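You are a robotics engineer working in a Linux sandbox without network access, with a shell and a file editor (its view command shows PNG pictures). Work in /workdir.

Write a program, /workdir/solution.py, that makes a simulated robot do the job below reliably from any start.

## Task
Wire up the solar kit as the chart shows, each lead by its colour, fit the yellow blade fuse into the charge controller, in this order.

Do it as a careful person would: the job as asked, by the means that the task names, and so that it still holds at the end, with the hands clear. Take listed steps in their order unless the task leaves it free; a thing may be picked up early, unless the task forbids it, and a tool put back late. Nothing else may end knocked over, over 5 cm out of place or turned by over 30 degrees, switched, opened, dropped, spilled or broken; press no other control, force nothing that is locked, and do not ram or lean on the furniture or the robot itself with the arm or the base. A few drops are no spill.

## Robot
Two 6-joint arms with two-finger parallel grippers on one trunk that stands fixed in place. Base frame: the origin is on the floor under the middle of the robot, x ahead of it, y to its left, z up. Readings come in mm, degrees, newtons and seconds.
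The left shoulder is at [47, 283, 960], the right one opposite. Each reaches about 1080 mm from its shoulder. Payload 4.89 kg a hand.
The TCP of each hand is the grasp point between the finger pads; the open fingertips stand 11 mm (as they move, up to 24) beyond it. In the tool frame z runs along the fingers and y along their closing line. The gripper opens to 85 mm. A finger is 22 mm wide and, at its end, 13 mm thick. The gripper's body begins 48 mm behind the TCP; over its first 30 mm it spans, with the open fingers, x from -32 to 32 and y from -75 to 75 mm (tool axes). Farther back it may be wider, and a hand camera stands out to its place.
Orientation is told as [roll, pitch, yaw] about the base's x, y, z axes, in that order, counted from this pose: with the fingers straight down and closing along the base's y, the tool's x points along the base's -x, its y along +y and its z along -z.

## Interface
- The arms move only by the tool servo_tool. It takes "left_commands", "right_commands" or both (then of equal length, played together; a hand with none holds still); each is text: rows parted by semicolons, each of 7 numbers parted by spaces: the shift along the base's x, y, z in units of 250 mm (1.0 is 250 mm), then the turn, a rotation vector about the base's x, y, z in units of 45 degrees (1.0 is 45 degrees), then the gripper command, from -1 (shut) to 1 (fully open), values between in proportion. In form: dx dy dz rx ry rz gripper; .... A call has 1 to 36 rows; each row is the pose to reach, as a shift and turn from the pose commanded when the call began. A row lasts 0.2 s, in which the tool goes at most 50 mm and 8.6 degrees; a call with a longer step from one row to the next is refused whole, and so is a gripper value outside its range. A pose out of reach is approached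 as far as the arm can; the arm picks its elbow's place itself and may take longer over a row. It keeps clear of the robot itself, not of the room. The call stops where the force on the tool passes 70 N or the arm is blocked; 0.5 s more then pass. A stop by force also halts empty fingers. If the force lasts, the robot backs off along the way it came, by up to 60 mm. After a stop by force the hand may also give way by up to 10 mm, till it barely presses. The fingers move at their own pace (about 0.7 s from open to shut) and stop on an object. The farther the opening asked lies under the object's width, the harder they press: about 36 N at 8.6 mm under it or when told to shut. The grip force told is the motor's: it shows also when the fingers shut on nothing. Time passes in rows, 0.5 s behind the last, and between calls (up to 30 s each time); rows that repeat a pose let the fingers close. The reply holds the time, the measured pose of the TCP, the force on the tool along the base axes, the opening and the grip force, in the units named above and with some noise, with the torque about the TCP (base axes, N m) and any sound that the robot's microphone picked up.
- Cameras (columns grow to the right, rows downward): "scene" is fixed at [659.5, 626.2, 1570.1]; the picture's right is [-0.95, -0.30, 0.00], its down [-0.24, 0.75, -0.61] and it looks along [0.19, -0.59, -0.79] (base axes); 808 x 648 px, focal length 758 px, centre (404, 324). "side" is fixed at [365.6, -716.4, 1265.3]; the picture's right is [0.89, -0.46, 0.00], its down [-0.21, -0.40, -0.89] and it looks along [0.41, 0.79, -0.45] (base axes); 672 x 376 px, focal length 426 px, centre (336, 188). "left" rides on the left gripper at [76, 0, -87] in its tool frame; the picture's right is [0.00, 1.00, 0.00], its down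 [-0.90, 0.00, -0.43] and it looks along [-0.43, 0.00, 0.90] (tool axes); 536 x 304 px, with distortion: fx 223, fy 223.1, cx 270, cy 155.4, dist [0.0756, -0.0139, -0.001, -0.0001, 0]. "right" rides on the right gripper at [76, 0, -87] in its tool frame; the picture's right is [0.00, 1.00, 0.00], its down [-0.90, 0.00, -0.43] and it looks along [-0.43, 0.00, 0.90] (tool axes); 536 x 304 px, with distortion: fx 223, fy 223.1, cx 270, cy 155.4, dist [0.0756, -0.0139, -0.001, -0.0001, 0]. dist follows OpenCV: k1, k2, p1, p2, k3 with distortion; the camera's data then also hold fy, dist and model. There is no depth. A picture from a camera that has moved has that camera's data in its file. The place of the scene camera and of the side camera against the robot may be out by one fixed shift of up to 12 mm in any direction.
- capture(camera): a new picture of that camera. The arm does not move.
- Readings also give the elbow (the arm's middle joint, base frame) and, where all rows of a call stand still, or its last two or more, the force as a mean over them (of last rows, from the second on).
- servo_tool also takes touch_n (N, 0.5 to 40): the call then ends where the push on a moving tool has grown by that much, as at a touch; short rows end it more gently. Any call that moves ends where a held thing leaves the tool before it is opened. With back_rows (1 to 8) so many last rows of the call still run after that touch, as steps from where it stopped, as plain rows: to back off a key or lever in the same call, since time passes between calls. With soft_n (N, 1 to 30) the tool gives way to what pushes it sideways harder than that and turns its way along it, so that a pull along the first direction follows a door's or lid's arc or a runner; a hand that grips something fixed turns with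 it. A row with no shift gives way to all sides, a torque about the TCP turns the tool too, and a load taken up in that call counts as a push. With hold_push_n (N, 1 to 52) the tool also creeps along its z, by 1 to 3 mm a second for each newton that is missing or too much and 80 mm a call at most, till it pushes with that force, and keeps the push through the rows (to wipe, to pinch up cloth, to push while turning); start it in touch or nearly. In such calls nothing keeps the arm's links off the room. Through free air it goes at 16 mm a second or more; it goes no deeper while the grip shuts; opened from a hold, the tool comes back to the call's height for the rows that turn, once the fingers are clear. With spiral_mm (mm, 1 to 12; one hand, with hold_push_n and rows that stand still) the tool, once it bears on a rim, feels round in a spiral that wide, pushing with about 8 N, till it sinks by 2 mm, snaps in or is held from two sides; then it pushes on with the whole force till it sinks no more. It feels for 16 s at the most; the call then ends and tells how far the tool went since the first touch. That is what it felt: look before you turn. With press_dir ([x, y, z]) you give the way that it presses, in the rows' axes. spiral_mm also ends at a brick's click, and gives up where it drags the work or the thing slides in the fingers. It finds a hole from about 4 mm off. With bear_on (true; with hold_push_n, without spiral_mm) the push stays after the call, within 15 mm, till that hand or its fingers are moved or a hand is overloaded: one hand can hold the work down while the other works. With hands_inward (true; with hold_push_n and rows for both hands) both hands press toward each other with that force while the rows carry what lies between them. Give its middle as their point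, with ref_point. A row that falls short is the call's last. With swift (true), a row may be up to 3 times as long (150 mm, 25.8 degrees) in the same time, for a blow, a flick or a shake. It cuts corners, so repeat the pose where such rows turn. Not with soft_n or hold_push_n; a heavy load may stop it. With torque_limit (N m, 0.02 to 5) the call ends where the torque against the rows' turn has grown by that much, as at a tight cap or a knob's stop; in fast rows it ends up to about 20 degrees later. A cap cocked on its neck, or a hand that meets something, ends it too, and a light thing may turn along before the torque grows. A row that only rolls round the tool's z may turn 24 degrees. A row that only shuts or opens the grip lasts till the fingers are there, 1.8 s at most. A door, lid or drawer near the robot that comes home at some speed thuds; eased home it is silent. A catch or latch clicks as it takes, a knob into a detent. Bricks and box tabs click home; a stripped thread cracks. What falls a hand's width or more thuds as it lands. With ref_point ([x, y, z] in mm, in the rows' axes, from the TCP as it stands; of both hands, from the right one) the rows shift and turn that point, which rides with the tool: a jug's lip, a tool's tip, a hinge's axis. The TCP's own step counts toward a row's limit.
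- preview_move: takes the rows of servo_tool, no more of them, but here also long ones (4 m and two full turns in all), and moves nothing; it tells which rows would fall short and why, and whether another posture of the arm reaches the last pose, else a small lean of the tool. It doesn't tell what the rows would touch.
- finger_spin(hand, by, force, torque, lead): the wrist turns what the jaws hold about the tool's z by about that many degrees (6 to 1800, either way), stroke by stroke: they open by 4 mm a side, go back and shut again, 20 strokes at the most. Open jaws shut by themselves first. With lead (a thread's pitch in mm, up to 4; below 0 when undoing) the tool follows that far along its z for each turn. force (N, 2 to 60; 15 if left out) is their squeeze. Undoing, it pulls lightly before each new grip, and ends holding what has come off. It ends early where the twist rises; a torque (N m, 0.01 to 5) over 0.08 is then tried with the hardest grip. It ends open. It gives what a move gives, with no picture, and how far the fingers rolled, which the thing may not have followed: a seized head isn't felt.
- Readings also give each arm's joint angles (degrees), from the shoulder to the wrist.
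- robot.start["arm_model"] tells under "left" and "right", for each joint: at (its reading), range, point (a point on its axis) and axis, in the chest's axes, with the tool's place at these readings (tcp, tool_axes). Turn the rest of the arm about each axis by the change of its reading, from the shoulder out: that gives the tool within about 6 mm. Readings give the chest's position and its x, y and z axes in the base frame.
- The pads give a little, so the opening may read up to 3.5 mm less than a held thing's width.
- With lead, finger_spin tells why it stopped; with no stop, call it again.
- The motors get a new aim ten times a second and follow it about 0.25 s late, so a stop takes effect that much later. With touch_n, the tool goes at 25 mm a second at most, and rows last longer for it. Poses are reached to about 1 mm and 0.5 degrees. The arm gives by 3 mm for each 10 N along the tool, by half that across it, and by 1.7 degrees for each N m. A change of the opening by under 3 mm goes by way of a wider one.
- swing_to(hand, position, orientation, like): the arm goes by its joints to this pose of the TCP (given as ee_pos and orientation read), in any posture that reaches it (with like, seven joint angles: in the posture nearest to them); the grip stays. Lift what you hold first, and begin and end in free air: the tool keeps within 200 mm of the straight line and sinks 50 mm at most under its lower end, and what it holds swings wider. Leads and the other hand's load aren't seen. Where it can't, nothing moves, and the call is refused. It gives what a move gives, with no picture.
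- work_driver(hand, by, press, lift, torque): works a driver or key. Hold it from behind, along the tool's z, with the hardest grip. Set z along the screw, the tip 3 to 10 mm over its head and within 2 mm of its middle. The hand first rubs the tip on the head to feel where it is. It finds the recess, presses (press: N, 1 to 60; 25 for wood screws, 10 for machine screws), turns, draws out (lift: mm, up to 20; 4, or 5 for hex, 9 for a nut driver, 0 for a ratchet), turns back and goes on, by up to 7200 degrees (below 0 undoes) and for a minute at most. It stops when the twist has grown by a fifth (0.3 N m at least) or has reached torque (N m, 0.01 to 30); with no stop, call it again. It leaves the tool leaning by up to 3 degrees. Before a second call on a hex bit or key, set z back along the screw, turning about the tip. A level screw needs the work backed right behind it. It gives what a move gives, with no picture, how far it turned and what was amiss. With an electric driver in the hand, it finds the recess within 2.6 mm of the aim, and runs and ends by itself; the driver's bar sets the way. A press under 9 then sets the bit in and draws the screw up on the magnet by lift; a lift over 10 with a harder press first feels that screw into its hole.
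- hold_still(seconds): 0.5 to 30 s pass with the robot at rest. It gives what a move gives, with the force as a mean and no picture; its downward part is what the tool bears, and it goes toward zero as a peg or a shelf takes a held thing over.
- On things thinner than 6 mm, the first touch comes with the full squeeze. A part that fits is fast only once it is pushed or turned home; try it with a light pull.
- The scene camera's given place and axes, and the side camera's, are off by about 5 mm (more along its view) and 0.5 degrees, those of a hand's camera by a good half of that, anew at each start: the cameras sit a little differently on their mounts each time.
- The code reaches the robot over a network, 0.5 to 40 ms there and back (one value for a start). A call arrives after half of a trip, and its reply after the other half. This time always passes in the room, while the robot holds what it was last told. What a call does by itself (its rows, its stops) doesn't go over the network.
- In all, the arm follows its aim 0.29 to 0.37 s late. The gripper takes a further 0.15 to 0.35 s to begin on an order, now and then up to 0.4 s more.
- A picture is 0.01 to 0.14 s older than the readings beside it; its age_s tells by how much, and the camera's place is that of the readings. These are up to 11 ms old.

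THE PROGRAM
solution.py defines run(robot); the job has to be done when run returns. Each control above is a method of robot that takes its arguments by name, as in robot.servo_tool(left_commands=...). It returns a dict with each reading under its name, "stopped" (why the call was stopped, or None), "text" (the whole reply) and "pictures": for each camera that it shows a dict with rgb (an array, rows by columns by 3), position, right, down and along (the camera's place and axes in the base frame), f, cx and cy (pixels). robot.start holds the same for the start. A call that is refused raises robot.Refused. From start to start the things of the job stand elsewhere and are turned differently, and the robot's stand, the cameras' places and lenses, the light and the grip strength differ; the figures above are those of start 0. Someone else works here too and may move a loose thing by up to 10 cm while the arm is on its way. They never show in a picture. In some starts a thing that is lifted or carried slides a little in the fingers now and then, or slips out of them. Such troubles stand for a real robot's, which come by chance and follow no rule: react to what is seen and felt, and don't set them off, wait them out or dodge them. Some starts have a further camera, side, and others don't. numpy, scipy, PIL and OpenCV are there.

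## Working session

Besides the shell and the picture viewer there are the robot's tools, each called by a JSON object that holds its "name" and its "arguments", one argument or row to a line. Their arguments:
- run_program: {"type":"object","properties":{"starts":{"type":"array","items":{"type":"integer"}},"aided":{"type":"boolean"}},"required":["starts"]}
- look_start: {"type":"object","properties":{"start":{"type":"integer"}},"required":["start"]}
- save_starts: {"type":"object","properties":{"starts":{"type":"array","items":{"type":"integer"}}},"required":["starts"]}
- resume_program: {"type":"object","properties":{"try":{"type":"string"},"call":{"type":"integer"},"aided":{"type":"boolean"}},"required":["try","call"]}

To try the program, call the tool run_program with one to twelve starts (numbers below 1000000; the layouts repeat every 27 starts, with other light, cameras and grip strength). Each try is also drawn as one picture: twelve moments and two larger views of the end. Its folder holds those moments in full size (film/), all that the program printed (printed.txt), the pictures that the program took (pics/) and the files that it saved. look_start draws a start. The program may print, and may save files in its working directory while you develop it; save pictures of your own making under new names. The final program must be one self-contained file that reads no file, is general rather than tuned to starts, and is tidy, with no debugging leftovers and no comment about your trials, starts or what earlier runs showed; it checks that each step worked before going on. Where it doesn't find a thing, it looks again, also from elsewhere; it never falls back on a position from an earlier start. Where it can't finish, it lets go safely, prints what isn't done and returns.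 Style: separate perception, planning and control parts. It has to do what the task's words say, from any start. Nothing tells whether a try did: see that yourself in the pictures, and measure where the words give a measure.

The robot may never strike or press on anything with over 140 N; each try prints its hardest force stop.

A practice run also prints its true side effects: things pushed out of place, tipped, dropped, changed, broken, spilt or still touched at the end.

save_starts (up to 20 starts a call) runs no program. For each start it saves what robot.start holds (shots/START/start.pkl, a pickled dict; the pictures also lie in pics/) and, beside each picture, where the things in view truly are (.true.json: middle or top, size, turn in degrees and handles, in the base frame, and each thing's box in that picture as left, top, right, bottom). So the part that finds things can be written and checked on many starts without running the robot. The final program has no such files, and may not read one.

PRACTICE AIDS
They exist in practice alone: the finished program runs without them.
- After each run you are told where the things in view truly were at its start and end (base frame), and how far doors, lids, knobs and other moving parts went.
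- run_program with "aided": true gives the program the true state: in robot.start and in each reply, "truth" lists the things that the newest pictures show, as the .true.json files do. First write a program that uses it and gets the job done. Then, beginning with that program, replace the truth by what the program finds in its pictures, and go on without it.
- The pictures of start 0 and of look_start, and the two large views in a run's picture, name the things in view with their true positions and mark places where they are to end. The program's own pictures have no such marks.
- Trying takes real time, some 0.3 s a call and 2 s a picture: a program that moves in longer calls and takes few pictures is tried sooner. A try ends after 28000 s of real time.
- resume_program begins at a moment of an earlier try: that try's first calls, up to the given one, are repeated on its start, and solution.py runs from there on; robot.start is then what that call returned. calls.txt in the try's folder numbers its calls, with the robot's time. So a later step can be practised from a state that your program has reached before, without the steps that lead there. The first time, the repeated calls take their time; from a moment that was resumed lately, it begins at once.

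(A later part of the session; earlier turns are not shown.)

```bash
cd /workdir; cat src/20_kit.py src/36_close_up.py src/42_grasps.py
```

```text
# --- What is known of the kit and of the hands: sizes, never places -------------------

PORTS = ("battery", "panel", "fan", "lamp")      # as labelled on chart and controller, left to right
PORT_OFFSETS = (75.0, 25.0, -25.0, -75.0)        # of the controller's sockets, from its middle
COLOURS = ("red", "yellow", "blue", "white")
BENCH_HEIGHT = 740.0                             # only aims the first looks; it is then measured
SOCKET_HEIGHT = 35.5
CASE_HEIGHT = 65.7
LEAD_LENGTH = 540.0
HANGING_LENGTH = 620.0                           # from one plug's middle to the other's tip
STIFF_END = 45.0                                 # a seated plug's lead leaves the socket straight for so far

# Boxes (low corner, high corner). The origin is on the table under the middle of the device's
# front; x runs into the device. The first box of each is its case.
DEVICE_BOXES = {
    "controller": [((0, -110, 0), (122, 110, CASE_HEIGHT)), ((37.5, -16.5, 0), (53, 16.5, 77.6))],
    "battery": [((0, -55, 0), (162, 55, 128)), ((25, -8, 0), (135, 8, 162))],
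    "panel": [((0, -45, 0), (100, 45, CASE_HEIGHT)), ((18, -82, 62), (70, 82, 135)),
              ((60, -82, 100), (130, 82, 195)), ((120, -82, 160), (205, 82, 265))],
    "fan": [((0, -50, 0), (135, 50, CASE_HEIGHT)), ((42, -88, 70), (130, 88, 250))],
    "lamp": [((0, -40, 0), (80, 40, CASE_HEIGHT)), ((22, -20, 0), (62, 20, 130)),
             ((11, -18, 132), (73, 18, 178)), ((24, -31, 132), (60, 31, 178)), ((20, -22, 124), (64, 22, 187))],
}
BACKDROP_BOX = ((165, -700, 0), (450, 700, 280))  # the chart stands somewhere in here
HOLDER_TOP = vec(45.3, 0.0, 77.6)

PLUG_WIDTH = 14.0       # a plug's origin is the middle of its body; x points to its tip
PLUG_NOSE = 14.5
PLUG_TIP = 24.0
FUSE_WIDTH = 29.0       # the fuse's origin is the middle of its body; x points along its blades
FUSE_LENGTH = 19.0
FUSE_THICKNESS = 9.0
BLADE_LENGTH = 11.0
REST_SIZE = (44.0, 52.0, 16.0)

CAMERA_IN_TOOL = vec(76.0, 0.0, -87.0)
CLEAR_SIGHT = unit(vec(-0.28, 0.0, 0.96))        # tool axes: from the camera past the fingertips


def rounded_box(size, radius):
    """Points whose hull is a box with chamfered edges."""
    half = np.array(size) / 2
    return np.vstack([box_corners(-(half - inset), half - inset) for inset in radius * (1 - np.eye(3))])


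def rod(start, end, radius):
    """Points whose hull is a round rod along x."""
    angles = np.radians(np.arange(0, 360, 45))
    return np.array([(x, radius * math.cos(a), radius * math.sin(a)) for x in (start, end) for a in angles])


BARREL = rod(14.0, PLUG_TIP, 3.0)
BLADES = [box_corners((FUSE_LENGTH / 2 + 1, y - 3.5, -0.4), (FUSE_LENGTH / 2 + BLADE_LENGTH - 1, y + 3.5, 0.4))
          for y in (-7.7, 7.7)]
# The coloured parts of each kind of thing, its body first. A "lead" is a finger's width of cable.
SHAPES = {
    "plug": [rounded_box((28.0, PLUG_WIDTH, PLUG_WIDTH), 1.3), rod(-24.0, -14.0, 3.7), rod(-32.0, -24.0, 2.2)],
    "fuse": [rounded_box((FUSE_LENGTH, FUSE_WIDTH, FUSE_THICKNESS), 0.2)],
    "rest": [rounded_box(REST_SIZE, 1.0)],
    "lead": [rod(-11.0, 11.0, 2.0)],
}
METAL_PARTS = {"plug": [BARREL], "fuse": BLADES, "rest": [], "lead": []}
HALF_HEIGHT = {kind: hulls[0][:, 2].max() for kind, hulls in SHAPES.items()}


def finger_boxes(opening):
    """Boxes in the tool frame that hold the fingers and their links."""
    inner, tip = opening / 2, fingertip_reach(opening)
    one_side = [((-11, inner, tip - 40), (11, inner + 13, tip)),
                ((-20, inner - 1, tip - 75), (20, inner + 22, tip - 36)),
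                ((-14, inner + 15, tip - 80), (14, inner + 42, tip - 38)),
                ((-14, 30, -95), (14, 70, tip - 62))]
    mirrored = [((lo[0], -hi[1], lo[2]), (hi[0], -lo[1], hi[2])) for lo, hi in one_side]
    return np.array(one_side + mirrored, float)


@dataclass
class Kit:
    """Where the fixed parts stand. frame is the controller's; the devices stand in line with it."""
    frame: Pose
    sockets: dict = field(default_factory=dict)   # (device, port) -> middle of the socket's mouth
    seated: dict = field(default_factory=dict)    # (device, port) -> colour of the plug in it
    table_front: float = -300.0                   # x of the table's near edge in frame
    fuse_fitted: bool = False

    @property
    def table(self):
        return self.frame.p[2]

    def on_table(self, points, margin):
        """Whether the points lie that far inside the part of the table that the leads can get to."""
        local = self.frame.to_local(points)
        width = max(abs(self.frame.to_local(mouth)[1]) for mouth in self.sockets.values()) + LEAD_LENGTH / 2
        return (local[..., 0] > self.table_front + margin) & (np.abs(local[..., 1]) < width - margin)

    def gaps(self):
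        """The y in frame of the narrow gaps between the devices, those beside the controller first."""
        middles = {device: self.frame.to_local(self.sockets[device, device])[1] for device in PORTS} | {"controller": 0}
        edges = sorted(y + corner[1] for device, y in middles.items() for corner in DEVICE_BOXES[device][0])
        return sorted(((a + b) / 2 for a, b in zip(edges[1::2], edges[2::2]) if b - a > 20), key=abs)

    def device_boxes(self):
        """The devices' boxes in frame."""
        boxes = list(DEVICE_BOXES["controller"]) + [BACKDROP_BOX]
        for (device, _), mouth in self.sockets.items():
            if device != "controller":
                foot = self.frame.to_local(mouth) * vec(1, 1, 0)
                boxes += [np.add(box, foot) for box in DEVICE_BOXES[device]]
        return np.array(boxes, float)

    def plug_boxes(self):
        """The seated plugs' boxes in frame, each with the stiff first stretch of its lead."""
        boxes = []
        for socket in self.seated:
            mouth = self.frame.to_local(self.sockets[socket])
            boxes += [(mouth + (-30, -8, -8), mouth + (0, 8, 8)), (mouth + (-48, -4, -5), mouth + (0, 4, 4))]
        return np.array(boxes, float).reshape(-1, 2, 3)

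    def span(self, port):
        """How far to the left of its socket on the controller the device's socket is."""
        return (self.sockets[port, port] - self.sockets["controller", port]) @ self.frame.R[:, 1]

    def is_wide(self, port):
        """Whether the port's sockets are so far apart that a hand has room inside the V of its lead."""
        return abs(self.span(port)) > LEAD_LENGTH / 2

    def clearance(self, port, points):
        """How far the points will lie from the port's stiff lead once it is wired: a wide V, or a narrow U."""
        local = (points - (self.sockets[port, port] + self.sockets["controller", port]) / 2) @ self.frame.R
        arm, half = LEAD_LENGTH / 2 - STIFF_END, abs(self.span(port)) / 2
        if not self.is_wide(port):
            return np.abs(local[..., 1]) - 0.75 * half
        depth = math.sqrt(max(arm ** 2 - half ** 2, 0.0))
        return np.abs(depth * np.abs(local[..., 1]) - half * (local[..., 0] + STIFF_END + depth)) / arm

    def fuse_seat(self, heading):
        """The pose of the fuse when it is home in its holder; it fits either way round."""
        return self.frame @ Pose(HOLDER_TOP + FUSE_LENGTH / 2 * UP, turn("z", heading) @ turn("y", 90))

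    def seat(self, socket):
        """The pose of a plug that is home in the socket."""
        return Pose(self.sockets[socket] - PLUG_NOSE * self.frame.R[:, 0], self.frame.R)



# --- Close looks at one thing ---------------------------------------------------------

def refit(thing, view, kit, neighbours):
    """The thing as a second view shows it. The two views together tell if it lies on top of something."""
    patches = [Patch(each, kit, thing.colour, thing.pose.p) for each in (thing.view, view)]
    for patch in patches:
        patch.leave_out([other for other in neighbours if other.colour == thing.colour])

    def placed(values):
        return replace(thing, pose=level_pose(thing.pose.p + values[:3], thing.pose.heading + values[3]))

    def cost(values):
        return sum(patch.misfit(placed(values)) for patch in patches) + 6.0 * abs(values[2])

    lifted = np.r_[on_level(thing.view.pose.p, thing.pose.p, thing.pose.p[2] + 18) - thing.pose.p, 0]
    values, _ = min((descend(cost, start, vec(2, 2, 3, 6)) for start in (np.zeros(4), lifted)), key=lambda fit: fit[1])
    return placed(values) if values[2] > 11 else thing


def socket_filled(view, kit, socket, colour):
    """True if the view shows a plug of this colour in the socket, False if its open mouth; None if neither or both."""
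    mouth, plug = kit.sockets[socket], kit.seat(socket)
    facing = unit(mouth - view.pose.p) @ kit.frame.R[:, 0] > 0.5
    is_open = facing and find_hole(view, kit.frame, mouth, (2, 2)) is not None
    patch = Patch(view, replace(kit, seated={}), colour, plug.p)
    body = patch.outline([plug.to_world(rod(-22.0, 12.0, 4.0))])
    seen = body * patch.weight      # leaves out the cases behind a plug that may have their colour
    trace("filled", socket, is_open, "%.2f %.2f" % (seen.sum() / body.sum(), (seen * patch.own).sum() / max(seen.sum(), 1e-6)))  #DEV
    is_filled = bool(seen.sum() > 0.22 * body.sum() and (seen * patch.own).sum() > 0.6 * seen.sum())
    return None if is_filled == is_open else is_filled


def coverage(view, image, thing):
    """The mean of an image of the view over the outline of the thing's body."""
    sheet = Sheet.facing(view.pose.p, thing.pose.p, 80, 1.0)
    body = sheet.outline(view.pose.p, thing.hulls[:1])
    return float((body * view.sample(image, sheet.points)).sum() / body.sum())


def has_gone(thing, view, kit):
    """Whether the view shows the bare surface where the thing was."""
    return coverage(view, view.layers["grey"] if thing.on_controller(kit) else view.bare, thing) > 0.5


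# --- Maps of the table ----------------------------------------------------------------

def lead_masks(view, kit, sheet):
    """For each colour, where on the sheet a lead of it is in plain sight."""
    colours = (*COLOURS, "wood")
    open_view = ~view.fingers & np.isinf(view.depth_to(kit.frame, grown(kit.device_boxes(), 1.5)))
    layers = view.sample(np.dstack([view.layers[colour] * open_view for colour in colours]), sheet.points)
    masks = ((layers > 0.45) & kit.on_table(sheet.points, 2.0)[..., None]).astype(np.uint8)
    return {colour: cv2.morphologyEx(masks[..., index], cv2.MORPH_OPEN, np.ones((2, 2), np.uint8))
            for index, colour in enumerate(colours)}


def strand_ends(mask):
    """(cell, outward direction) where a strand of the mask breaks off; its cells are 1 mm apart."""
    pieces, _ = ndimage.label(mask)
    lengths = [0] + [max(side.stop - side.start for side in box) for box in ndimage.find_objects(pieces)]
    strands = (np.array(lengths)[pieces] > 18).astype(np.float32)
    mass, *moments = (cv2.filter2D(strands, -1, (weight * disc(21)).astype(np.float32))
                      for weight in (1, *np.mgrid[-10:11, -10:11]))
    inward = np.stack(moments, -1) / (mass[..., None] + 1e-6)
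    ends, _ = ndimage.label((np.linalg.norm(inward, axis=2) > 3.2) & (strands > 0) & (mass > 22) & (mass < 85))
    return [(np.mean(cells, axis=1), -unit(inward[cells].mean(axis=0)))
            for cells in ndimage.value_indices(ends, ignore_value=0).values()]


def crossings(masks, colours):
    """For each pair (upper colour, lower colour), how often the lower lead disappears beneath the upper one."""
    found = Counter()
    for lower in colours:
        for cell, outward in strand_ends(masks[lower]):
            beyond = cell[:, None] + np.outer(outward, np.arange(1, 10))
            found.update((upper, lower) for upper in colours
                         if upper != lower and ndimage.map_coordinates(masks[upper], beyond, order=0).any())
    return found


class TableMap:
    """Where the leads and the fuse rest lie, and which loose lead lies on which, from several overviews."""

    def __init__(self, views, kit, loose):
        frame, self.loose = kit.frame, loose
        self.sheet = Sheet(frame.to_world((-160, 0, 4)), frame.R[:, 0], frame.R[:, 1], (340, 1400), 1.0)
        seen = np.any([view.sample(~view.fingers, self.sheet.points) > 0.5 for view in views], axis=0)
        self._rooms, self._crossings = dict.fromkeys((*COLOURS, "wood"), np.where(seen, 99.0, 25.0)), Counter()
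        for view in views:
            masks = lead_masks(view, kit, self.sheet)
            self._crossings |= crossings(masks, loose)
            for colour, mask in masks.items():
                self._rooms[colour] = np.minimum(self._rooms[colour], cv2.distanceTransform(1 - mask, cv2.DIST_L2, 5))
        trace("crossings", dict(self._crossings))  #DEV

    def room(self, colours, points):
        """The distance from each point to the nearest thing of these colours."""
        return self.sheet.read(np.min([self._rooms[colour] for colour in colours], axis=0), points)

    def lies_on(self, upper, lower):
        return self._crossings[upper, lower] > max(self._crossings[lower, upper], 1)


class Clutter:
    """A map of what lies around a thing: flat where a lead lies, raised where something stands higher."""

    def __init__(self, thing, kit, neighbours):
        self.thing, view = thing, thing.view
        centre = vec(*thing.pose.p[:2], thing.underside + 4.0)
        self.sheet = sheet = Sheet(centre, kit.frame.R[:, 0], kit.frame.R[:, 1], (440, 640), 1.0)
        masks = lead_masks(view, kit, sheet)
        self.stretches = self._follow_lead(masks) if thing.kind == "plug" else []

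        def outline(hulls):
            return (sheet.outline(view.pose.p, hulls, 1) > 0.5).astype(np.uint8)

        body = outline(thing.hulls[:1])
        own = outline(thing.hulls + [thing.pose.to_world(hull) for hull in METAL_PARTS[thing.kind]]
                      + [stretch.hulls[0] for stretch in self.stretches])
        others = np.max([mask for colour, mask in masks.items() if colour != thing.colour], axis=0)
        others *= 1 - cv2.dilate(outline([thing.pose.to_world(hull) for hull in METAL_PARTS[thing.kind]]), disc(5))
        flat = np.maximum(others, masks[thing.colour] * (1 - cv2.dilate(own, disc(5))))
        self.flat = cv2.morphologyEx(flat, cv2.MORPH_OPEN, np.ones((2, 2), np.uint8))
        covering = self.flat * cv2.erode(body, disc(7))
        self.raised = np.max([cv2.morphologyEx(self.flat, cv2.MORPH_OPEN, disc(11)),
                              outline([other.hulls[0] for other in neighbours]),
                              self.flat * cv2.dilate(covering, disc(41)) * (covering.sum() > 6)], axis=0)
        unknown = view.sample(~view.fingers, sheet.points) < 0.5
        self.room = np.minimum(cv2.distanceTransform(1 - self.flat, cv2.DIST_L2, 5), np.where(unknown, 22, 60))
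        self._wired = [masks[colour] for colour in set(kit.seated.values()) - {thing.colour}]

    def beyond_wired_lead(self, point):
        """Whether a wired lead lies between the thing and the point."""
        line = np.linspace(self.thing.pose.p, point, 300)
        return any(self.sheet.read(mask, line).any() for mask in self._wired)

    def _follow_lead(self, masks):
        """Stretches of the plug's own lead, 8 mm apart, from its tail as far as the lead can be told."""
        plug = self.thing
        ridge = cv2.GaussianBlur(masks[plug.colour].astype(np.float32), (0, 0), 1.5)
        covered = np.max([masks[colour] for colour in COLOURS if colour != plug.colour], axis=0)
        evidence = np.maximum(ridge, 0.35 * cv2.dilate(covered, disc(3)))
        point, heading, stretches = plug.pose.to_world((-24, 0, 0)), plug.pose.heading, []
        point = on_level(plug.view.pose.p, point, self.sheet.centre[2])
        for _ in range(16):
            def support(bend):
                line = point - np.outer(np.arange(3, 17, 2), heading_vector(heading + bend))
                return self.sheet.read(evidence, line).mean() - 0.002 * abs(bend)

            bend = max(range(-40, 41, 4), key=support)
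            if support(bend) < 0.3:
                break
            heading += bend
            point = point - 8 * heading_vector(heading)
            stretches.append(Thing("lead", plug.colour, level_pose(vec(*point[:2], plug.underside + 2.0), heading)))
        return stretches


# --- Grasps ---------------------------------------------------------------------------

class Style(NamedTuple):
    """How the hand sits on a thing that lies flat."""
    spin: float      # the hand's heading less the thing's: a multiple of 90
    skew: float      # further spin, which the closing fingers pass on to the thing
    tilt: float
    roll: float
    along: float     # how far ahead of the thing's middle the fingertips are, in the hand's heading
    spare: float     # opening beyond the thing's width
    rise: float      # the fingertips' height over the surface

    @property
    def height(self):
        """The height on the thing's side from which the pads bite."""
        return self.rise + (self.spare / 2 + 13) * abs(math.sin(math.radians(self.roll)))


def styles(highest, **options):
    """The combinations of the options, each given as {value: cost}, as (cost, style)."""
    choices = itertools.product(*(options[name].items() for name in Style._fields))
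    priced = [(sum(cost for _, cost in choice), Style(*(value for value, _ in choice))) for choice in choices]
    return sorted((cost, style) for cost, style in priced
                  if style.height <= highest and not (style.roll and (abs(style.tilt) > 25 or abs(style.along) > 2)))


def end_on_styles(over, half_width):
    """Pinches on a thing's two ends, above what sticks out of them; they need no room at its sides."""
    priced = styles(99, spin={90: 6, 270: 6}, skew={0: 0}, tilt={25: 0, 15: 1, 38: 2}, roll={0: 0},
                    along={-1: 0, -4: 1, -7: 3}, spare={12: 0}, rise={0: 0})

    def rise(style):
        tilt = math.radians(style.tilt)
        return over - max(11 * math.cos(tilt) - style.along - half_width, 0) * math.tan(tilt)

    return [(cost, style._replace(rise=max(rise(style), 2.0))) for cost, style in priced]


HIGHEST_BITE = {"plug": 7.0, "fuse": 5.0, "rest": 10.0, "lead": 5.0}
PLUGGING_STYLES = styles(5.5, spin={0: 0}, skew={0: 0, 12: 3, -12: 3, 24: 12, -24: 12},
                         tilt={25: 0, 15: 2, 35: 3, 5: 5}, roll={0: 0, 10: 8, -10: 8}, along={-2: 0, -7: 4, 2: 5},
                         spare={14: 0, 7: 4}, rise={1.5: 0, 4.6: 4})
FITTING_STYLES = styles(1.0, spin={180: 0}, skew={0: 0}, tilt={-55: 0, -48: 2}, roll={0: 0}, along={-4: 0},
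                        spare={12: 0, 8: 3}, rise={0.8: 0})
MOVING_STYLES = {
    "plug": sorted(end_on_styles(11.0, 3.7) + styles(
        5.5, spin={0: 0, 180: 2}, skew={0: 0, 20: 5, -20: 5}, tilt={15: 0, 30: 2, 0: 1, -15: 2, -30: 4},
        roll={0: 0, 10: 5, -10: 5}, along={0: 0, -12: 4, 12: 4}, spare={14: 0, 7: 4}, rise={1.5: 0, 4.6: 4})),
    "fuse": sorted(end_on_styles(5.6, 11.0) + styles(
        4.6, spin={0: 0, 180: 0}, skew={0: 0}, tilt={15: 0, 30: 2, 0: 1, -15: 1, -30: 3},
        roll={0: 0, 3: 5, -3: 5}, along={0: 0, -8: 3, 8: 3}, spare={14: 0, 8: 3}, rise={1.2: 0, 4.5: 6})),
    "rest": styles(9, spin={0: 0, 90: 0, 180: 0, 270: 0}, skew={0: 0}, tilt={10: 0, 25: 1, -10: 1, -25: 3},
                   roll={0: 0}, along={0: 0, -14: 3, 14: 3}, spare={14: 0, 8: 3}, rise={6.5: 0}),
    "lead": styles(1, spin={0: 0, 180: 0}, skew={0: 0, 20: 3, -20: 3}, tilt={0: 0, 15: 1, -15: 1, 30: 4, -30: 4},
                   roll={0: 0}, along={0: 0}, spare={14: 0, 8: 2}, rise={0.0: 0}),
}


def backed_off(pose, height=HOVER_HEIGHT):
    """The pose drawn back along the fingers till it is about that much higher."""
    return pose.shifted(-pose.R[:, 2] * height / max(-pose.R[2, 2], 0.8))


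@dataclass
class Grasp:
    hand: str
    thing: Thing
    style: Style

    def __post_init__(self):
        self.width = self.thing.size[0 if self.style.spin % 180 else 1]
        self.opening = self.width + self.style.spare
        self.pose = self._tool_pose(self.style)

    def resembles(self, other):
        """Whether the two grasps are alike enough to fail for the same reason."""
        return ((self.thing.name, self.style.spin) == (other.thing.name, other.style.spin)
                and self.thing.distance(other.thing.pose.p) < 15)

    def held(self):
        """The thing's pose in the tool frame, once the fingers have shut and squared it."""
        square = self.style._replace(skew=0, roll=0, rise=self.style.height)
        return self._tool_pose(square).inverse() @ self.thing.pose

    def _tool_pose(self, style):
        pose = self.thing.pose
        axes = tool_axes(pose.heading + style.spin + style.skew, style.tilt, style.roll)
        pinch = pose.p + style.along * heading_vector(pose.heading + style.spin)
        drop = 11 * abs(axes[2, 0]) + (self.opening / 2 + 13) * abs(axes[2, 1])
        tip = vec(*pinch[:2], self.thing.underside + style.rise + drop)
        across = unit(axes[:, 1] * vec(1, 1, 0))
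        tip += across * ((pinch + 3 * UP - tip) @ axes[:, 1]) / (across @ axes[:, 1])
        return Pose(tip - fingertip_reach(self.width) * axes[:, 2], axes)

    def crowding(self, clutter):
        """The cost of what lies where the fingertips land, and where they sweep as they shut."""
        def filled(layer, inner, outer, below):
            x, y, back = np.meshgrid(np.linspace(-11, 11, 8), np.linspace(inner, outer, 6), (0, 10))
            strip = np.column_stack([x.ravel(), y.ravel(), fingertip_reach(self.width) - back.ravel()])
            points = self.pose.to_world(np.vstack([strip, strip * vec(1, -1, 1)]))
            low = points[:, 2] - self.thing.underside < below
            return min(1.0, 16 * (clutter.sheet.read(layer, points) * low).mean())

        side, inner, outer = self.width / 2, self.opening / 2, self.opening / 2 + 13.5
        landing, sweep = (2, 6) if self.style.rise > 4 else (8, 22) if self.thing.kind != "lead" else (30, 30)
        return (45 * filled(clutter.raised, side, outer, 19) + landing * filled(clutter.flat, inner, outer, 9)
                + sweep * filled(clutter.flat, side, inner, 12))


def can_enter(space, hand, pose, opening, margin=2.0):
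    """Whether the hand can come down along its fingers to this pose."""
    return all(space.gap(hand, backed_off(pose, share * HOVER_HEIGHT), opening, -1.0) >= margin
               for share in (0.0, 1.0, 0.25, 0.5, 0.75))


def grasps_by_cost(space, thing, priced_styles, hands, more_cost, limit):
    """The grasps that the hands can make, cheapest first, as (cost, grasp)."""
    hands = sorted(hands, key=lambda hand: abs(space.arms[hand].base[1] - thing.pose.p[1]))
    margin = 2.0 if thing.underside < space.frame.p[2] + 30 else 0.3
    waiting = []
    for number, (cost, style) in enumerate([*priced_styles, (limit, None)]):
        while waiting and waiting[0][0] <= min(cost, limit):
            total, _, grasp = heapq.heappop(waiting)
            yield total, grasp
        if cost >= limit:
            return
        for rank, hand in enumerate(hands):
            grasp = Grasp(hand, thing, style)
            if can_enter(space, hand, grasp.pose, grasp.opening, margin):
                tight = max(0.0, 6 - space.gap(hand, grasp.pose, grasp.opening, -1.0))
                heapq.heappush(waiting, (cost + rank + tight + more_cost(grasp), (number, rank), grasp))
```

```bash
cd /workdir; cat src/40_space.py; cat exp/proud.py exp/pull.py; cat tools/build.py
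```

```text
# ======================================================================================
# Planning
# ======================================================================================

WRIST_RADIUS = 45.0
HOVER_HEIGHT = 55.0


class ArmModel:
    """The reach of one arm with its elbow up, from the robot's own description of its joints."""

    def __init__(self, joints, chest):
        points, axes = np.array(joints["point"], float), np.array(joints["axis"], float)
        wrist = points[5] + axes[5] * ((points[6] - points[5]) @ axes[5])
        self.base = chest.to_world(points[0])
        self.offset = (wrist - points[0]) @ axes[1]
        self.hand = np.linalg.norm(joints["tcp"] - wrist)
        upper, fore, self.link = np.linalg.norm(
            np.cross([points[3] - points[1], points[4] - points[3], wrist - points[4]], axes[1]), axis=1)
        self.longest = upper + fore - 20.0

    def heading(self, pose):
        """The heading of the plane in which the arm folds."""
        out = pose.p - self.hand * pose.R[:, 2] - self.base
        return heading_of(out) - math.degrees(math.asin(self.offset / max(math.hypot(*out[:2]), 200.0)))

    def wrist_balls(self, pose):
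        """Centres of balls that hold the wrist; None if the pose is out of reach."""
        heading = self.heading(pose)
        ahead, side = heading_vector(heading), heading_vector(heading + 90)
        link = unit(np.cross(pose.R[:, 2], side))
        wrist = pose.p - self.hand * pose.R[:, 2]
        joint = wrist - self.link * link
        stretch = math.hypot((joint - self.base) @ ahead, joint[2] - self.base[2])
        if not 300 < stretch < self.longest or link @ pose.R[:, 0] > math.cos(math.radians(14)):
            return None
        return np.vstack([wrist + np.outer((-25, 15, 50, 85), pose.R[:, 2]), wrist - np.outer((50, 115), link),
                          joint - np.outer((0.4, 0.8, 1.2), self.offset * side)])


@functools.lru_cache(maxsize=None)
def hand_points(opening):
    """Points on the hand's surface, in the tool frame."""
    inner, tip = opening / 2, fingertip_reach(opening)
    knuckle = 63 + 0.25 * inner
    points = []
    for back in range(0, 100, 8):
        outer = np.interp(back, (0, 26, 36, 46, 54, 84), (*(inner + vec(13, 13, 18, 30, 34)), knuckle))
        half = 11 if back < 30 else 14
        for side in (-1, 1):
            points += [(x, side * y, tip - back) for x in (-half, 0, half) for y in ((inner + outer) / 2, outer)]
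            points += [(x, side * inner, tip - back) for x in ((-11, 11) if back < 38 else (-20, 20))]
    for angle in np.radians(np.arange(0, 360, 24)):
        points += [(radius * math.cos(angle), 40 * math.sin(angle), z)
                   for radius, z in ((32, -48), (32, -70), (39, -88), (39, -115), (41, -142))]
    for low, high in (((45, -16, -116), (98, 16, -80)), ((-58, -21, -118), (-35, 21, -79))):
        points += list(itertools.product(*np.linspace(low, high, 3).T))
    return np.array(points, float)


def gap_to_boxes(points, boxes):
    """The least distance from any of the points to any of the boxes."""
    outside = np.maximum(np.maximum(boxes[:, :1] - points, points - boxes[:, 1:]), 0)
    return math.sqrt((outside ** 2).sum(axis=2).min(initial=1e8))


def lean_and_spin(axes):
    """Split a tool orientation into its lean from the vertical (a rotation vector) and a spin about it."""
    lean = unit(np.cross(-UP, axes[:, 2])) * math.degrees(math.acos(np.clip(-axes[2, 2], -1, 1)))
    return lean, heading_of((from_rotvec(-lean) @ axes @ FINGERS_DOWN)[:, 0])


class Space:
    """Where the hands may go: within their reach and clear of the table and the kit."""

    TRAVEL_HEIGHT = 50.0     # over the table: above the loose things and the leads
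    TRAVEL_GAP = 10.0
    HOIST_HEIGHT = HANGING_LENGTH + 45.0
    # (share of the way, height, tilt) of the hand that lays a hanging lead down
    DESCENT = ((0, HOIST_HEIGHT, 85), (0.05, 570, 85), (0.2, 500, 85), (0.55, 420, 72), (0.85, 290, 52), (1, 160, 32))

    def __init__(self, start):
        chest = Pose(vec(*start["chest position"]), np.array(start["chest axes"], float).T)
        self.arms = {hand: ArmModel(start["arm_model"][hand], chest) for hand in HANDS}
        self.frame = level_pose(BENCH_HEIGHT * UP, 0.0)
        self.boxes = np.zeros((0, 2, 3))

    def update(self, kit, things=()):
        """Take the kit as it now stands, and these loose things, as obstacles."""
        corners = [kit.frame.to_local(thing.pose.to_world(thing.extent)) for thing in things]
        loose = np.reshape([(points.min(axis=0), points.max(axis=0)) for points in corners], (-1, 2, 3))
        self.frame, self.boxes = kit.frame, np.concatenate([kit.device_boxes(), kit.plug_boxes(), loose])

    def gap(self, hand, pose, opening, floor=0.0, load=()):
        """The hand's distance from the kit; -1 if out of reach or lower than floor over the table."""
        balls = self.arms[hand].wrist_balls(pose)
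        if balls is None:
            return -1.0
        points = self.frame.to_local(pose.to_world(np.vstack([hand_points(round(opening)), *load])))
        if points[:, 2].min() < floor:
            return -1.0
        near = (self.boxes[:, 0] < points.max(axis=0) + 60) & (self.boxes[:, 1] > points.min(axis=0) - 60)
        return min(gap_to_boxes(points, self.boxes[near.all(axis=1)]),
                   gap_to_boxes(self.frame.to_local(balls), self.boxes) - WRIST_RADIUS)

    def path(self, hand, waypoints, step=10.0):
        """Closely spaced poses through the waypoints; the wrist spins the way that its joint allows."""
        def coordinates(pose):
            (lean, spin), ahead = lean_and_spin(pose.R), self.arms[hand].heading(pose)
            return np.r_[pose.p, lean, ahead + wrap(spin - ahead)]

        poses = [waypoints[0]]
        for a, b in itertools.pairwise(map(coordinates, waypoints)):
            count = math.ceil(max(np.linalg.norm((b - a)[:3]), 4 * np.linalg.norm((b - a)[3:]), 1e-3) / step)
            poses += [Pose(c[:3], from_rotvec(c[3:6]) @ tool_axes(c[6])) for c in np.linspace(a, b, count + 1)[1:]]
        return poses

    def clear(self, hand, waypoints, opening, margin, floor=0.0, load=()):
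        return all(self.gap(hand, pose, opening, floor, load) >= margin
                   for pose in self.path(hand, waypoints, 15.0)[:0:-1])

    def route(self, hand, start, goal, opening, load=()):
        """Waypoints from start to goal, as straight as the kit allows; None if there is no way."""
        gaps = [self.gap(hand, end, opening, -9, load) for end in (start, goal)]
        margin = np.clip(0.6 * min(gaps), 0.2, self.TRAVEL_GAP)
        points = np.vstack([hand_points(round(opening)), *load])
        lowest = min(end.to_world(points)[:, 2].min() for end in (start, goal))
        floor = min(self.TRAVEL_HEIGHT, lowest - self.frame.p[2] - 3)

        def aside(pose, back, up):
            inward = unit((self.arms[hand].base - pose.p) * vec(1, 1, 0))
            return pose.shifted(back * unit(inward - self.frame.R[:, 0]) + up * UP)

        detours = sorted(itertools.product((0, 40, 90, 170), (0, 30, 80, 160)), key=sum)
        tries = [[]] + [[aside(start, *way), aside(goal, *way)] for way in detours[1:]]
        tries += [[aside(start, 0, up), aside(start, back, up), aside(goal, back, up), aside(goal, 0, up)]
                  for back in (90, 170) for up in (0, 60, 120)]
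        for vias in tries:
            if self.clear(hand, [start, *vias, goal], opening, margin, floor, load):
                return [*vias, goal]
        return None

    def farthest(self, hand, start, shift):
        """The pose as far along the shift as the hand can go with a plug."""
        poses = [start.shifted(share * shift) for share in np.linspace(0, 1, 9)]
        return [start, *itertools.takewhile(lambda pose: self.gap(hand, pose, PLUG_WIDTH) > PLUG_TIP, poses)][-1]

    def tipped(self, hand, start, held):
        """A pose a little higher, in which the held plug's tail points down as steeply as the hand can manage."""
        plug = start @ held
        poses = (start.turned(-angle * plug.R[:, 1], plug.p).shifted(45 * UP) for angle in (55, 40, 25))
        return next((pose for pose in poses if self.clear(hand, [start, pose], PLUG_WIDTH, 1.0)), start)

    def outstretched(self, hand, point, tilt=85.0):
        """The pose at the point with the fingers pointing away from the shoulder, in which the arm gets highest."""
        return Pose(point, tool_axes(heading_of(point - self.arms[hand].base), tilt))

    def ascent(self, hand, start):
        """Waypoints that lift a held plug, as nearly straight up as can be, till its lead hangs free; else None."""
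        aside, base = self.frame.to_local([start.p, self.arms[hand].base])[:, 1]
        for share in (0.0, 0.1, 0.2, 0.35):
            top = self.frame.to_world((-150, aside + share * (base - aside), self.HOIST_HEIGHT))
            waypoints = [self.outstretched(hand, (start.p + top) / 2, 65.0), self.outstretched(hand, top)]
            if self.clear(hand, [start, *waypoints], PLUG_WIDTH, 1.0):
                return waypoints
        return None

    def descent(self, hand, landing, end):
        """Waypoints that set a hanging plug down at the landing and lay its lead toward the end; else None."""
        along = (end - landing) * vec(1, 1, 0)
        waypoints = [self.outstretched(hand, landing + share * along + height * UP, tilt)
                     for share, height, tilt in self.DESCENT]
        return waypoints if self.clear(hand, waypoints[::-1], PLUG_WIDTH, self.TRAVEL_GAP) else None

    def viewpoint(self, hand, target, distance, heading=0.0, tilt=0.0, roll=0.0, opening=85.0):
        """A pose that shows the target clear of the fingers, as near the wish as can be; else None."""
        for more_tilt, farther in sorted(itertools.product((0, 8, 16, 26), (0, 30, 70, 120)),
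                                         key=lambda change: 5 * change[0] + change[1]):
            axes = tool_axes(heading, tilt + more_tilt, roll)
            pose = Pose(target - axes @ (CLEAR_SIGHT * (distance + farther) + CAMERA_IN_TOOL), axes)
            if self.gap(hand, pose, opening, self.TRAVEL_HEIGHT) > 1.5 * self.TRAVEL_GAP:
                return pose
        return None

    def parking(self, hand):
        base = self.arms[hand].base
        return Pose(base + vec(470.0, math.copysign(130.0, base[1]), 120.0), FINGERS_DOWN)
def seen(skills, hand, word, near):
    skills.arms.look(hand)
    T = [t for t in SPY[0].snaps[-1]['truth'] or [] if word in t['name']]
    return min(T, key=lambda t: np.linalg.norm(np.array(t['centre']) - near)) if T else None

MODE = [0]
def stepped(self, home, ready, mouth, force, rocks):
    arms, hand, d = self.arms, self.grasp.hand, unit(home.p - ready.p)
    def log(tag):
        t = seen(self, hand, 'plug', mouth)
        trace('EXP', tag, 'hand %.1f' % ((arms.pose(hand).p - home.p) @ d), 'F %.1f' % (arms.force(hand) @ d), t and t['centre'], arms.reading.get('heard'))
    def to(x):
        arms.follow({hand: [home.shifted(x * d)]}, pace=2.0, rest=2)
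    arms.settle(hand, ready); log('mode %d ready' % MODE[0])
    x = -7.0
    while x < 5:
        to(x); log('in %.1f' % x)
        if arms.heard_catch(): break
        x += 0.7
    if MODE[0] == 0:
        for _ in range(4):
            x += 0.7; to(x); log('more %.1f' % x)
        for _ in range(14):
            x -= 0.7; to(x); log('out %.1f' % x)
            if 'pop' in str(arms.reading.get('heard')): break
        to(3.0); log('back in')
    if MODE[0] >= 2:
        for _ in range(3 * MODE[0] - 2):
            x -= 0.7; to(x); log('out %.1f' % x)
    arms.grip(hand, self.grasp.opening); log('released')
    if MODE[0] >= 1:
        arms.grip(hand, 0.0); to(3.0); log('pushed again')
    MODE[0] += 1
    return True

def cycle(self):
    arms, hand = self.arms, self.grasp.hand
    home = self.planner.fitting_pose(hand, self.held)
    def log(tag):
        want = (arms.pose(hand) @ self.held).p; t = seen(self, hand, 'blade', want)
        trace('EXP', tag, hand, 'o %.1f' % arms.opening(hand), t and (np.array(t['centre']) - want, t.get('yaw'), t.get('tilt')))
    log('lifted')
    self.carry(home.shifted(45 * UP), rest=0)
    arms.settle(hand, home.shifted(20 * UP)); log('ready')
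    arms.move(hand, home.shifted(45 * UP))
    self.set_down(self.planner._on_controller(30, 58 if MODE[0] % 2 else -58, 40)); MODE[0] += 1

def run(robot):
    job = Job(robot); job.prepare(); job.stow_fuse()
    Skills.fit_fuse = cycle
    for _ in range(6):
        job.handle('fuse', 'yellow', functools.partial(job.planner.for_fuse, fit=True), tries=2)
    MODE[0] = 0; Skills._insert = stepped
    for port in PORTS:
        job.handle('plug', job.wiring[port], functools.partial(job.planner.for_second_plug, socket=('controller', port)), tries=3)
    job.withdraw()
# experiment: provoke a snag (carry over a wired lead) and pull seated plugs out again, to test the recovery
Planner.WRAP = -20.0
_let_go = Skills.let_go
def let_go(self):
    last = list(self.kit.seated)[-1] if self.kit.seated else None
    if last is not None and list(self.kit.seated.values()).count(self.kit.seated[last]) == 2 and last[1] in PORTS_LEFT and self.grasp.thing.colour == self.kit.seated[last]:
        loud = PORTS_LEFT.pop(last[1]); hand = self.grasp.hand
        trace("PULLING OUT", last)
        self.arms.follow({hand: [self.arms.aim[hand].shifted(-45 * self.kit.frame.R[:, 0])]}, pace=8.0)
        self.arms.heard_pop &= loud
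    _let_go(self)
PORTS_LEFT = {"panel": True, "lamp": False, "battery": False}
Skills.let_go = let_go
"""build.py [final | dev | exp/file.py]"""
import glob, sys, re
mode = sys.argv[1] if len(sys.argv) > 1 else 'dev'
text = ''.join(open(f).read() for f in sorted(glob.glob('/workdir/src/*.py')))
if mode == 'final':
    text = ''.join(l for l in text.splitlines(True) if '#DEV' not in l)
else:
    if mode != 'dev': text += '\n\n' + open(mode).read()
    text += open('/workdir/tools/dev.py').read()
compile(text, 'solution.py', 'exec')
open('/workdir/solution.py', 'w').write(text)
print(len(text.splitlines()), 'lines')
```

```bash
cd /workdir; ls runs | tail -20; ls runs/030*; grep -h EXP runs/030*/trace.txt | cut -c1-170 | sed -n 1,140p
```

```text
027_start2013
027_start2020
027_start2054
027_start2055
027_start2073
027_start2077
028_start3000
028_start3001
028_start3002
028_start3003
028_start3004
028_start3005
029_start3006
029_start3007
029_start3008
029_start3009
029_start3010
029_start3011
030_start3005
030_start3008
runs/030_start3005:
calls.txt
film
film.png
pics
printed.txt
snaps.pkl
solution.py
trace.txt

runs/030_start3008:
calls.txt
film
film.png
pics
printed.txt
snaps.pkl
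solution.py
trace.txt
    EXP lifted right o 28.9 (array([3. , 3. , 1.2]), -49.0, 90)
    EXP ready right o 28.9 (array([-0.3,  0.2, -4.4]), 90.0, 1)
    EXP lifted right o 29.0 (array([ 3. ,  2.2, -0. ]), -50.0, 90)
    EXP ready right o 29.0 (array([ 0.2, -0.2, -3.5]), 90.0, 0)
    EXP lifted left o 29.2 (array([ 3.7,  2.9, -0.5]), -48.0, 90)
    EXP ready left o 29.0 (array([ 0.1, -0.2, -4.6]), 90.0, 0)
    EXP lifted right o 28.7 (array([ 3.2, -1.7, -0.4]), -131.0, 90)
    EXP ready right o 28.7 (array([-0.1, -0. , -3.3]), 90.0, 0)
    EXP lifted right o 28.7 (array([3.2, 2.6, 0.3]), -48.0, 90)
    EXP ready right o 28.7 (array([ 0.1, -0.4, -4. ]), 90.0, 0)
    EXP lifted right o 29.4 (array([ 3.6, -3. ,  0.6]), -133.0, 90)
    EXP ready right o 29.4 (array([ 0.1,  0.1, -5.2]), 90.0, 1)
    EXP mode 0 ready hand -19.1 F -0.8 [847.0, 75.0, 775.0] None
    EXP in -7.0 hand -7.4 F -2.9 [858.0, 75.0, 774.0] None
    EXP in -6.3 hand -7.3 F -2.9 [859.0, 75.0, 774.0] None
    EXP in -5.6 hand -6.8 F -4.8 [859.0, 75.0, 774.0] None
    EXP in -4.9 hand -6.3 F -3.8 [860.0, 75.0, 774.0] None
    EXP in -4.2 hand -6.0 F -6.5 [860.0, 75.0, 774.0] None
    EXP in -3.5 hand -5.8 F -5.9 [860.0, 75.0, 774.0] None
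    EXP in -2.8 hand -5.0 F -7.8 [861.0, 75.0, 774.0] None
    EXP in -2.1 hand -4.6 F -8.6 [861.0, 75.0, 774.0] None
    EXP in -1.4 hand -3.9 F -9.6 [862.0, 75.0, 774.0] None
    EXP in -0.7 hand -3.9 F -9.3 [862.0, 75.0, 774.0] None
    EXP in 0.0 hand -2.4 F -8.4 [863.0, 75.0, 774.0] None
    EXP in 0.7 hand -1.8 F -6.9 [864.0, 75.0, 774.0] None
    EXP in 1.4 hand -1.1 F -7.9 [865.0, 75.0, 774.0] snap
    EXP more 2.1 hand -0.4 F -9.7 [866.0, 75.0, 774.0] None
    EXP more 2.8 hand -0.3 F -10.1 [866.0, 75.0, 774.0] None
    EXP more 3.5 hand -0.2 F -11.8 [866.0, 75.0, 774.0] None
    EXP more 4.2 hand -0.1 F -15.4 [866.0, 75.0, 774.0] None
    EXP out 3.5 hand -0.1 F -12.9 [866.0, 75.0, 774.0] None
    EXP out 2.8 hand -0.2 F -9.5 [866.0, 75.0, 774.0] None
    EXP out 2.1 hand -0.2 F -8.8 [866.0, 75.0, 774.0] None
    EXP out 1.4 hand -0.3 F -7.0 [866.0, 75.0, 774.0] None
    EXP out 0.7 hand -0.4 F -3.0 [866.0, 75.0, 774.0] None
    EXP out 0.0 hand -0.4 F -3.4 [866.0, 75.0, 774.0] None
    EXP out -0.7 hand -0.5 F -1.2 [866.0, 75.0, 774.0] None
    EXP out -1.4 hand -0.5 F 4.1 [865.0, 75.0, 774.0] None
    EXP out -2.1 hand -0.6 F 3.6 [865.0, 75.0, 774.0] None
    EXP out -2.8 hand -0.6 F 6.3 [865.0, 75.0, 774.0] None
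    EXP out -3.5 hand -0.6 F 5.4 [865.0, 75.0, 774.0] None
    EXP out -4.2 hand -0.8 F 8.5 [865.0, 75.0, 774.0] None
    EXP out -4.9 hand -1.8 F 8.0 [864.0, 75.0, 774.0] None
    EXP out -5.6 hand -2.5 F 6.7 [864.0, 75.0, 774.0] None
    EXP back in hand -0.2 F -11.6 [866.0, 75.0, 774.0] None
    EXP released hand -0.2 F -0.1 [866.0, 75.0, 774.0] None
    EXP mode 1 ready hand -19.1 F -0.3 [847.0, 24.0, 775.0] None
    EXP in -7.0 hand -7.3 F -3.4 [858.0, 24.0, 775.0] None
    EXP in -6.3 hand -6.3 F -3.5 [859.0, 25.0, 775.0] None
    EXP in -5.6 hand -5.6 F -4.2 [860.0, 25.0, 775.0] None
    EXP in -4.9 hand -5.6 F -4.8 [860.0, 25.0, 775.0] None
    EXP in -4.2 hand -5.2 F -6.6 [860.0, 25.0, 775.0] None
    EXP in -3.5 hand -5.1 F -7.5 [860.0, 25.0, 775.0] None
    EXP in -2.8 hand -4.5 F -8.5 [861.0, 25.0, 775.0] None
    EXP in -2.1 hand -4.1 F -9.7 [861.0, 25.0, 775.0] None
    EXP in -1.4 hand -4.0 F -8.8 [861.0, 25.0, 775.0] None
    EXP in -0.7 hand -2.4 F -8.0 [863.0, 25.0, 775.0] None
    EXP in 0.0 hand -2.4 F -8.6 [863.0, 25.0, 775.0] None
    EXP in 0.7 hand -2.0 F -7.4 [864.0, 25.0, 775.0] None
    EXP in 1.4 hand -0.7 F -7.5 [865.0, 25.0, 775.0] snap
    EXP released hand -0.7 F 0.1 [865.0, 25.0, 775.0] None
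    EXP pushed again hand 0.4 F -8.4 [866.0, 25.0, 775.0] None
    EXP mode 2 ready hand -19.0 F 0.2 [847.0, -25.0, 776.0] None
    EXP in -7.0 hand -7.8 F -2.2 [858.0, -25.0, 775.0] None
    EXP in -6.3 hand -7.5 F -3.3 [858.0, -25.0, 775.0] None
    EXP in -5.6 hand -6.2 F -4.2 [859.0, -25.0, 775.0] None
    EXP in -4.9 hand -6.2 F -4.4 [859.0, -25.0, 775.0] None
    EXP in -4.2 hand -5.7 F -6.8 [860.0, -25.0, 775.0] None
    EXP in -3.5 hand -5.5 F -5.6 [860.0, -25.0, 775.0] None
    EXP in -2.8 hand -4.8 F -7.7 [861.0, -25.0, 775.0] None
    EXP in -2.1 hand -4.8 F -8.6 [861.0, -25.0, 775.0] None
    EXP in -1.4 hand -4.4 F -9.2 [861.0, -25.0, 775.0] None
    EXP in -0.7 hand -4.2 F -9.9 [861.0, -25.0, 775.0] None
    EXP in 0.0 hand -2.3 F -7.9 [863.0, -25.0, 775.0] None
    EXP in 0.7 hand -1.9 F -8.2 [864.0, -25.0, 775.0] None
    EXP in 1.4 hand -1.1 F -7.3 [865.0, -25.0, 775.0] snap
    EXP out 0.7 hand -1.1 F -6.4 [865.0, -25.0, 775.0] None
    EXP out 0.0 hand -1.1 F -4.1 [865.0, -25.0, 775.0] None
    EXP out -0.7 hand -1.1 F -2.9 [865.0, -25.0, 775.0] None
    EXP out -1.4 hand -1.2 F 0.0 [865.0, -25.0, 775.0] None
    EXP released hand -1.2 F -0.1 [865.0, -25.0, 775.0] None
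    EXP pushed again hand -0.0 F -10.6 [866.0, -25.0, 775.0] None
    EXP mode 3 ready hand -18.2 F 0.8 [848.0, -75.0, 776.0] None
    EXP in -7.0 hand -7.7 F -2.5 [858.0, -75.0, 775.0] None
    EXP in -6.3 hand -7.7 F -2.6 [858.0, -75.0, 775.0] None
    EXP in -5.6 hand -6.9 F -4.5 [859.0, -75.0, 775.0] None
    EXP in -4.9 hand -6.2 F -4.7 [860.0, -75.0, 775.0] None
    EXP in -4.2 hand -5.8 F -5.0 [860.0, -75.0, 775.0] None
    EXP in -3.5 hand -5.6 F -6.9 [860.0, -75.0, 775.0] None
    EXP in -2.8 hand -4.9 F -7.1 [861.0, -75.0, 775.0] None
    EXP in -2.1 hand -4.4 F -8.1 [861.0, -75.0, 775.0] None
    EXP in -1.4 hand -4.4 F -9.6 [861.0, -75.0, 775.0] None
    EXP in -0.7 hand -2.7 F -8.5 [863.0, -75.0, 775.0] None
    EXP in 0.0 hand -2.7 F -7.7 [863.0, -75.0, 775.0] None
    EXP in 0.7 hand -2.3 F -8.1 [863.0, -75.0, 775.0] None
    EXP in 1.4 hand -1.4 F -8.7 [864.0, -75.0, 775.0] snap
    EXP out 0.7 hand -1.4 F -7.6 [864.0, -75.0, 775.0] None
    EXP out 0.0 hand -1.4 F -7.3 [864.0, -75.0, 775.0] None
    EXP out -0.7 hand -1.5 F -3.5 [864.0, -75.0, 775.0] None
    EXP out -1.4 hand -1.5 F -0.8 [864.0, -75.0, 775.0] None
    EXP out -2.1 hand -1.5 F -0.6 [864.0, -75.0, 775.0] None
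    EXP out -2.8 hand -1.6 F 3.6 [864.0, -75.0, 775.0] None
    EXP out -3.5 hand -1.7 F 7.4 [864.0, -75.0, 775.0] None
    EXP released hand -1.7 F 0.5 [864.0, -75.0, 775.0] None
    EXP pushed again hand -0.0 F -8.5 [866.0, -75.0, 775.0] None
    EXP lifted left o 28.7 (array([3.5, 2.5, 0.2]), -50.0, 90)
    EXP ready left o 28.7 (array([-0.1, -0.4, -5. ]), 90.0, 0)
    EXP lifted right o 29.2 (array([2.6, 2.6, 0.6]), -49.0, 90)
    EXP ready right o 28.9 (array([-0.4,  0.2, -3.7]), 90.0, 1)
    EXP lifted left o 29.1 (array([3.1, 2.4, 0.3]), -50.0, 90)
    EXP ready left o 29.1 (array([-0.3,  0.2, -4.5]), 90.0, 0)
    EXP lifted left o 28.7 (array([ 3.5,  2.7, -0.2]), -50.0, 90)
    EXP ready left o 28.7 (array([-0.7, -0.2, -4.1]), 90.0, 1)
    EXP lifted left o 28.7 (array([3.9, 3.3, 0.3]), -51.0, 90)
    EXP ready left o 28.7 (array([-1.2,  0.3, -4.5]), 90.0, 1)
    EXP mode 0 ready hand -18.9 F 0.5 [847.0, 126.0, 775.0] None
    EXP in -7.0 hand -6.3 F -5.5 [859.0, 125.0, 775.0] None
    EXP in -6.3 hand -6.0 F -5.4 [859.0, 125.0, 775.0] None
    EXP in -5.6 hand -5.7 F -6.0 [860.0, 125.0, 775.0] None
    EXP in -4.9 hand -5.0 F -6.7 [860.0, 125.0, 775.0] None
    EXP in -4.2 hand -5.0 F -6.4 [860.0, 125.0, 775.0] None
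    EXP in -3.5 hand -4.5 F -7.7 [861.0, 125.0, 775.0] None
    EXP in -2.8 hand -4.2 F -8.4 [861.0, 125.0, 775.0] None
    EXP in -2.1 hand -4.0 F -9.6 [861.0, 125.0, 775.0] None
    EXP in -1.4 hand -2.3 F -7.2 [863.0, 125.0, 775.0] None
    EXP in -0.7 hand -1.5 F -7.6 [864.0, 125.0, 775.0] None
    EXP in 0.0 hand -1.1 F -7.7 [865.0, 125.0, 775.0] snap
    EXP more 0.7 hand 0.1 F -8.5 [865.0, 125.0, 775.0] None
    EXP more 1.4 hand 0.4 F -9.3 [866.0, 125.0, 775.0] None
    EXP more 2.1 hand 0.4 F -13.3 [866.0, 125.0, 775.0] None
    EXP more 2.8 hand 0.4 F -13.3 [866.0, 125.0, 775.0] None
    EXP out 2.1 hand 0.4 F -10.0 [866.0, 125.0, 775.0] None
    EXP out 1.4 hand 0.4 F -9.2 [866.0, 125.0, 775.0] None
    EXP out 0.7 hand 0.4 F -6.5 [866.0, 125.0, 775.0] None
    EXP out 0.0 hand 0.3 F -2.2 [866.0, 125.0, 775.0] None
    EXP out -0.7 hand 0.3 F 0.4 [866.0, 125.0, 775.0] None
    EXP out -1.4 hand 0.3 F 0.6 [866.0, 125.0, 775.0] None
    EXP out -2.1 hand 0.2 F 3.3 [866.0, 125.0, 775.0] None
    EXP out -2.8 hand 0.2 F 3.9 [866.0, 125.0, 775.0] None
    EXP out -3.5 hand 0.2 F 3.5 [866.0, 125.0, 775.0] None
```

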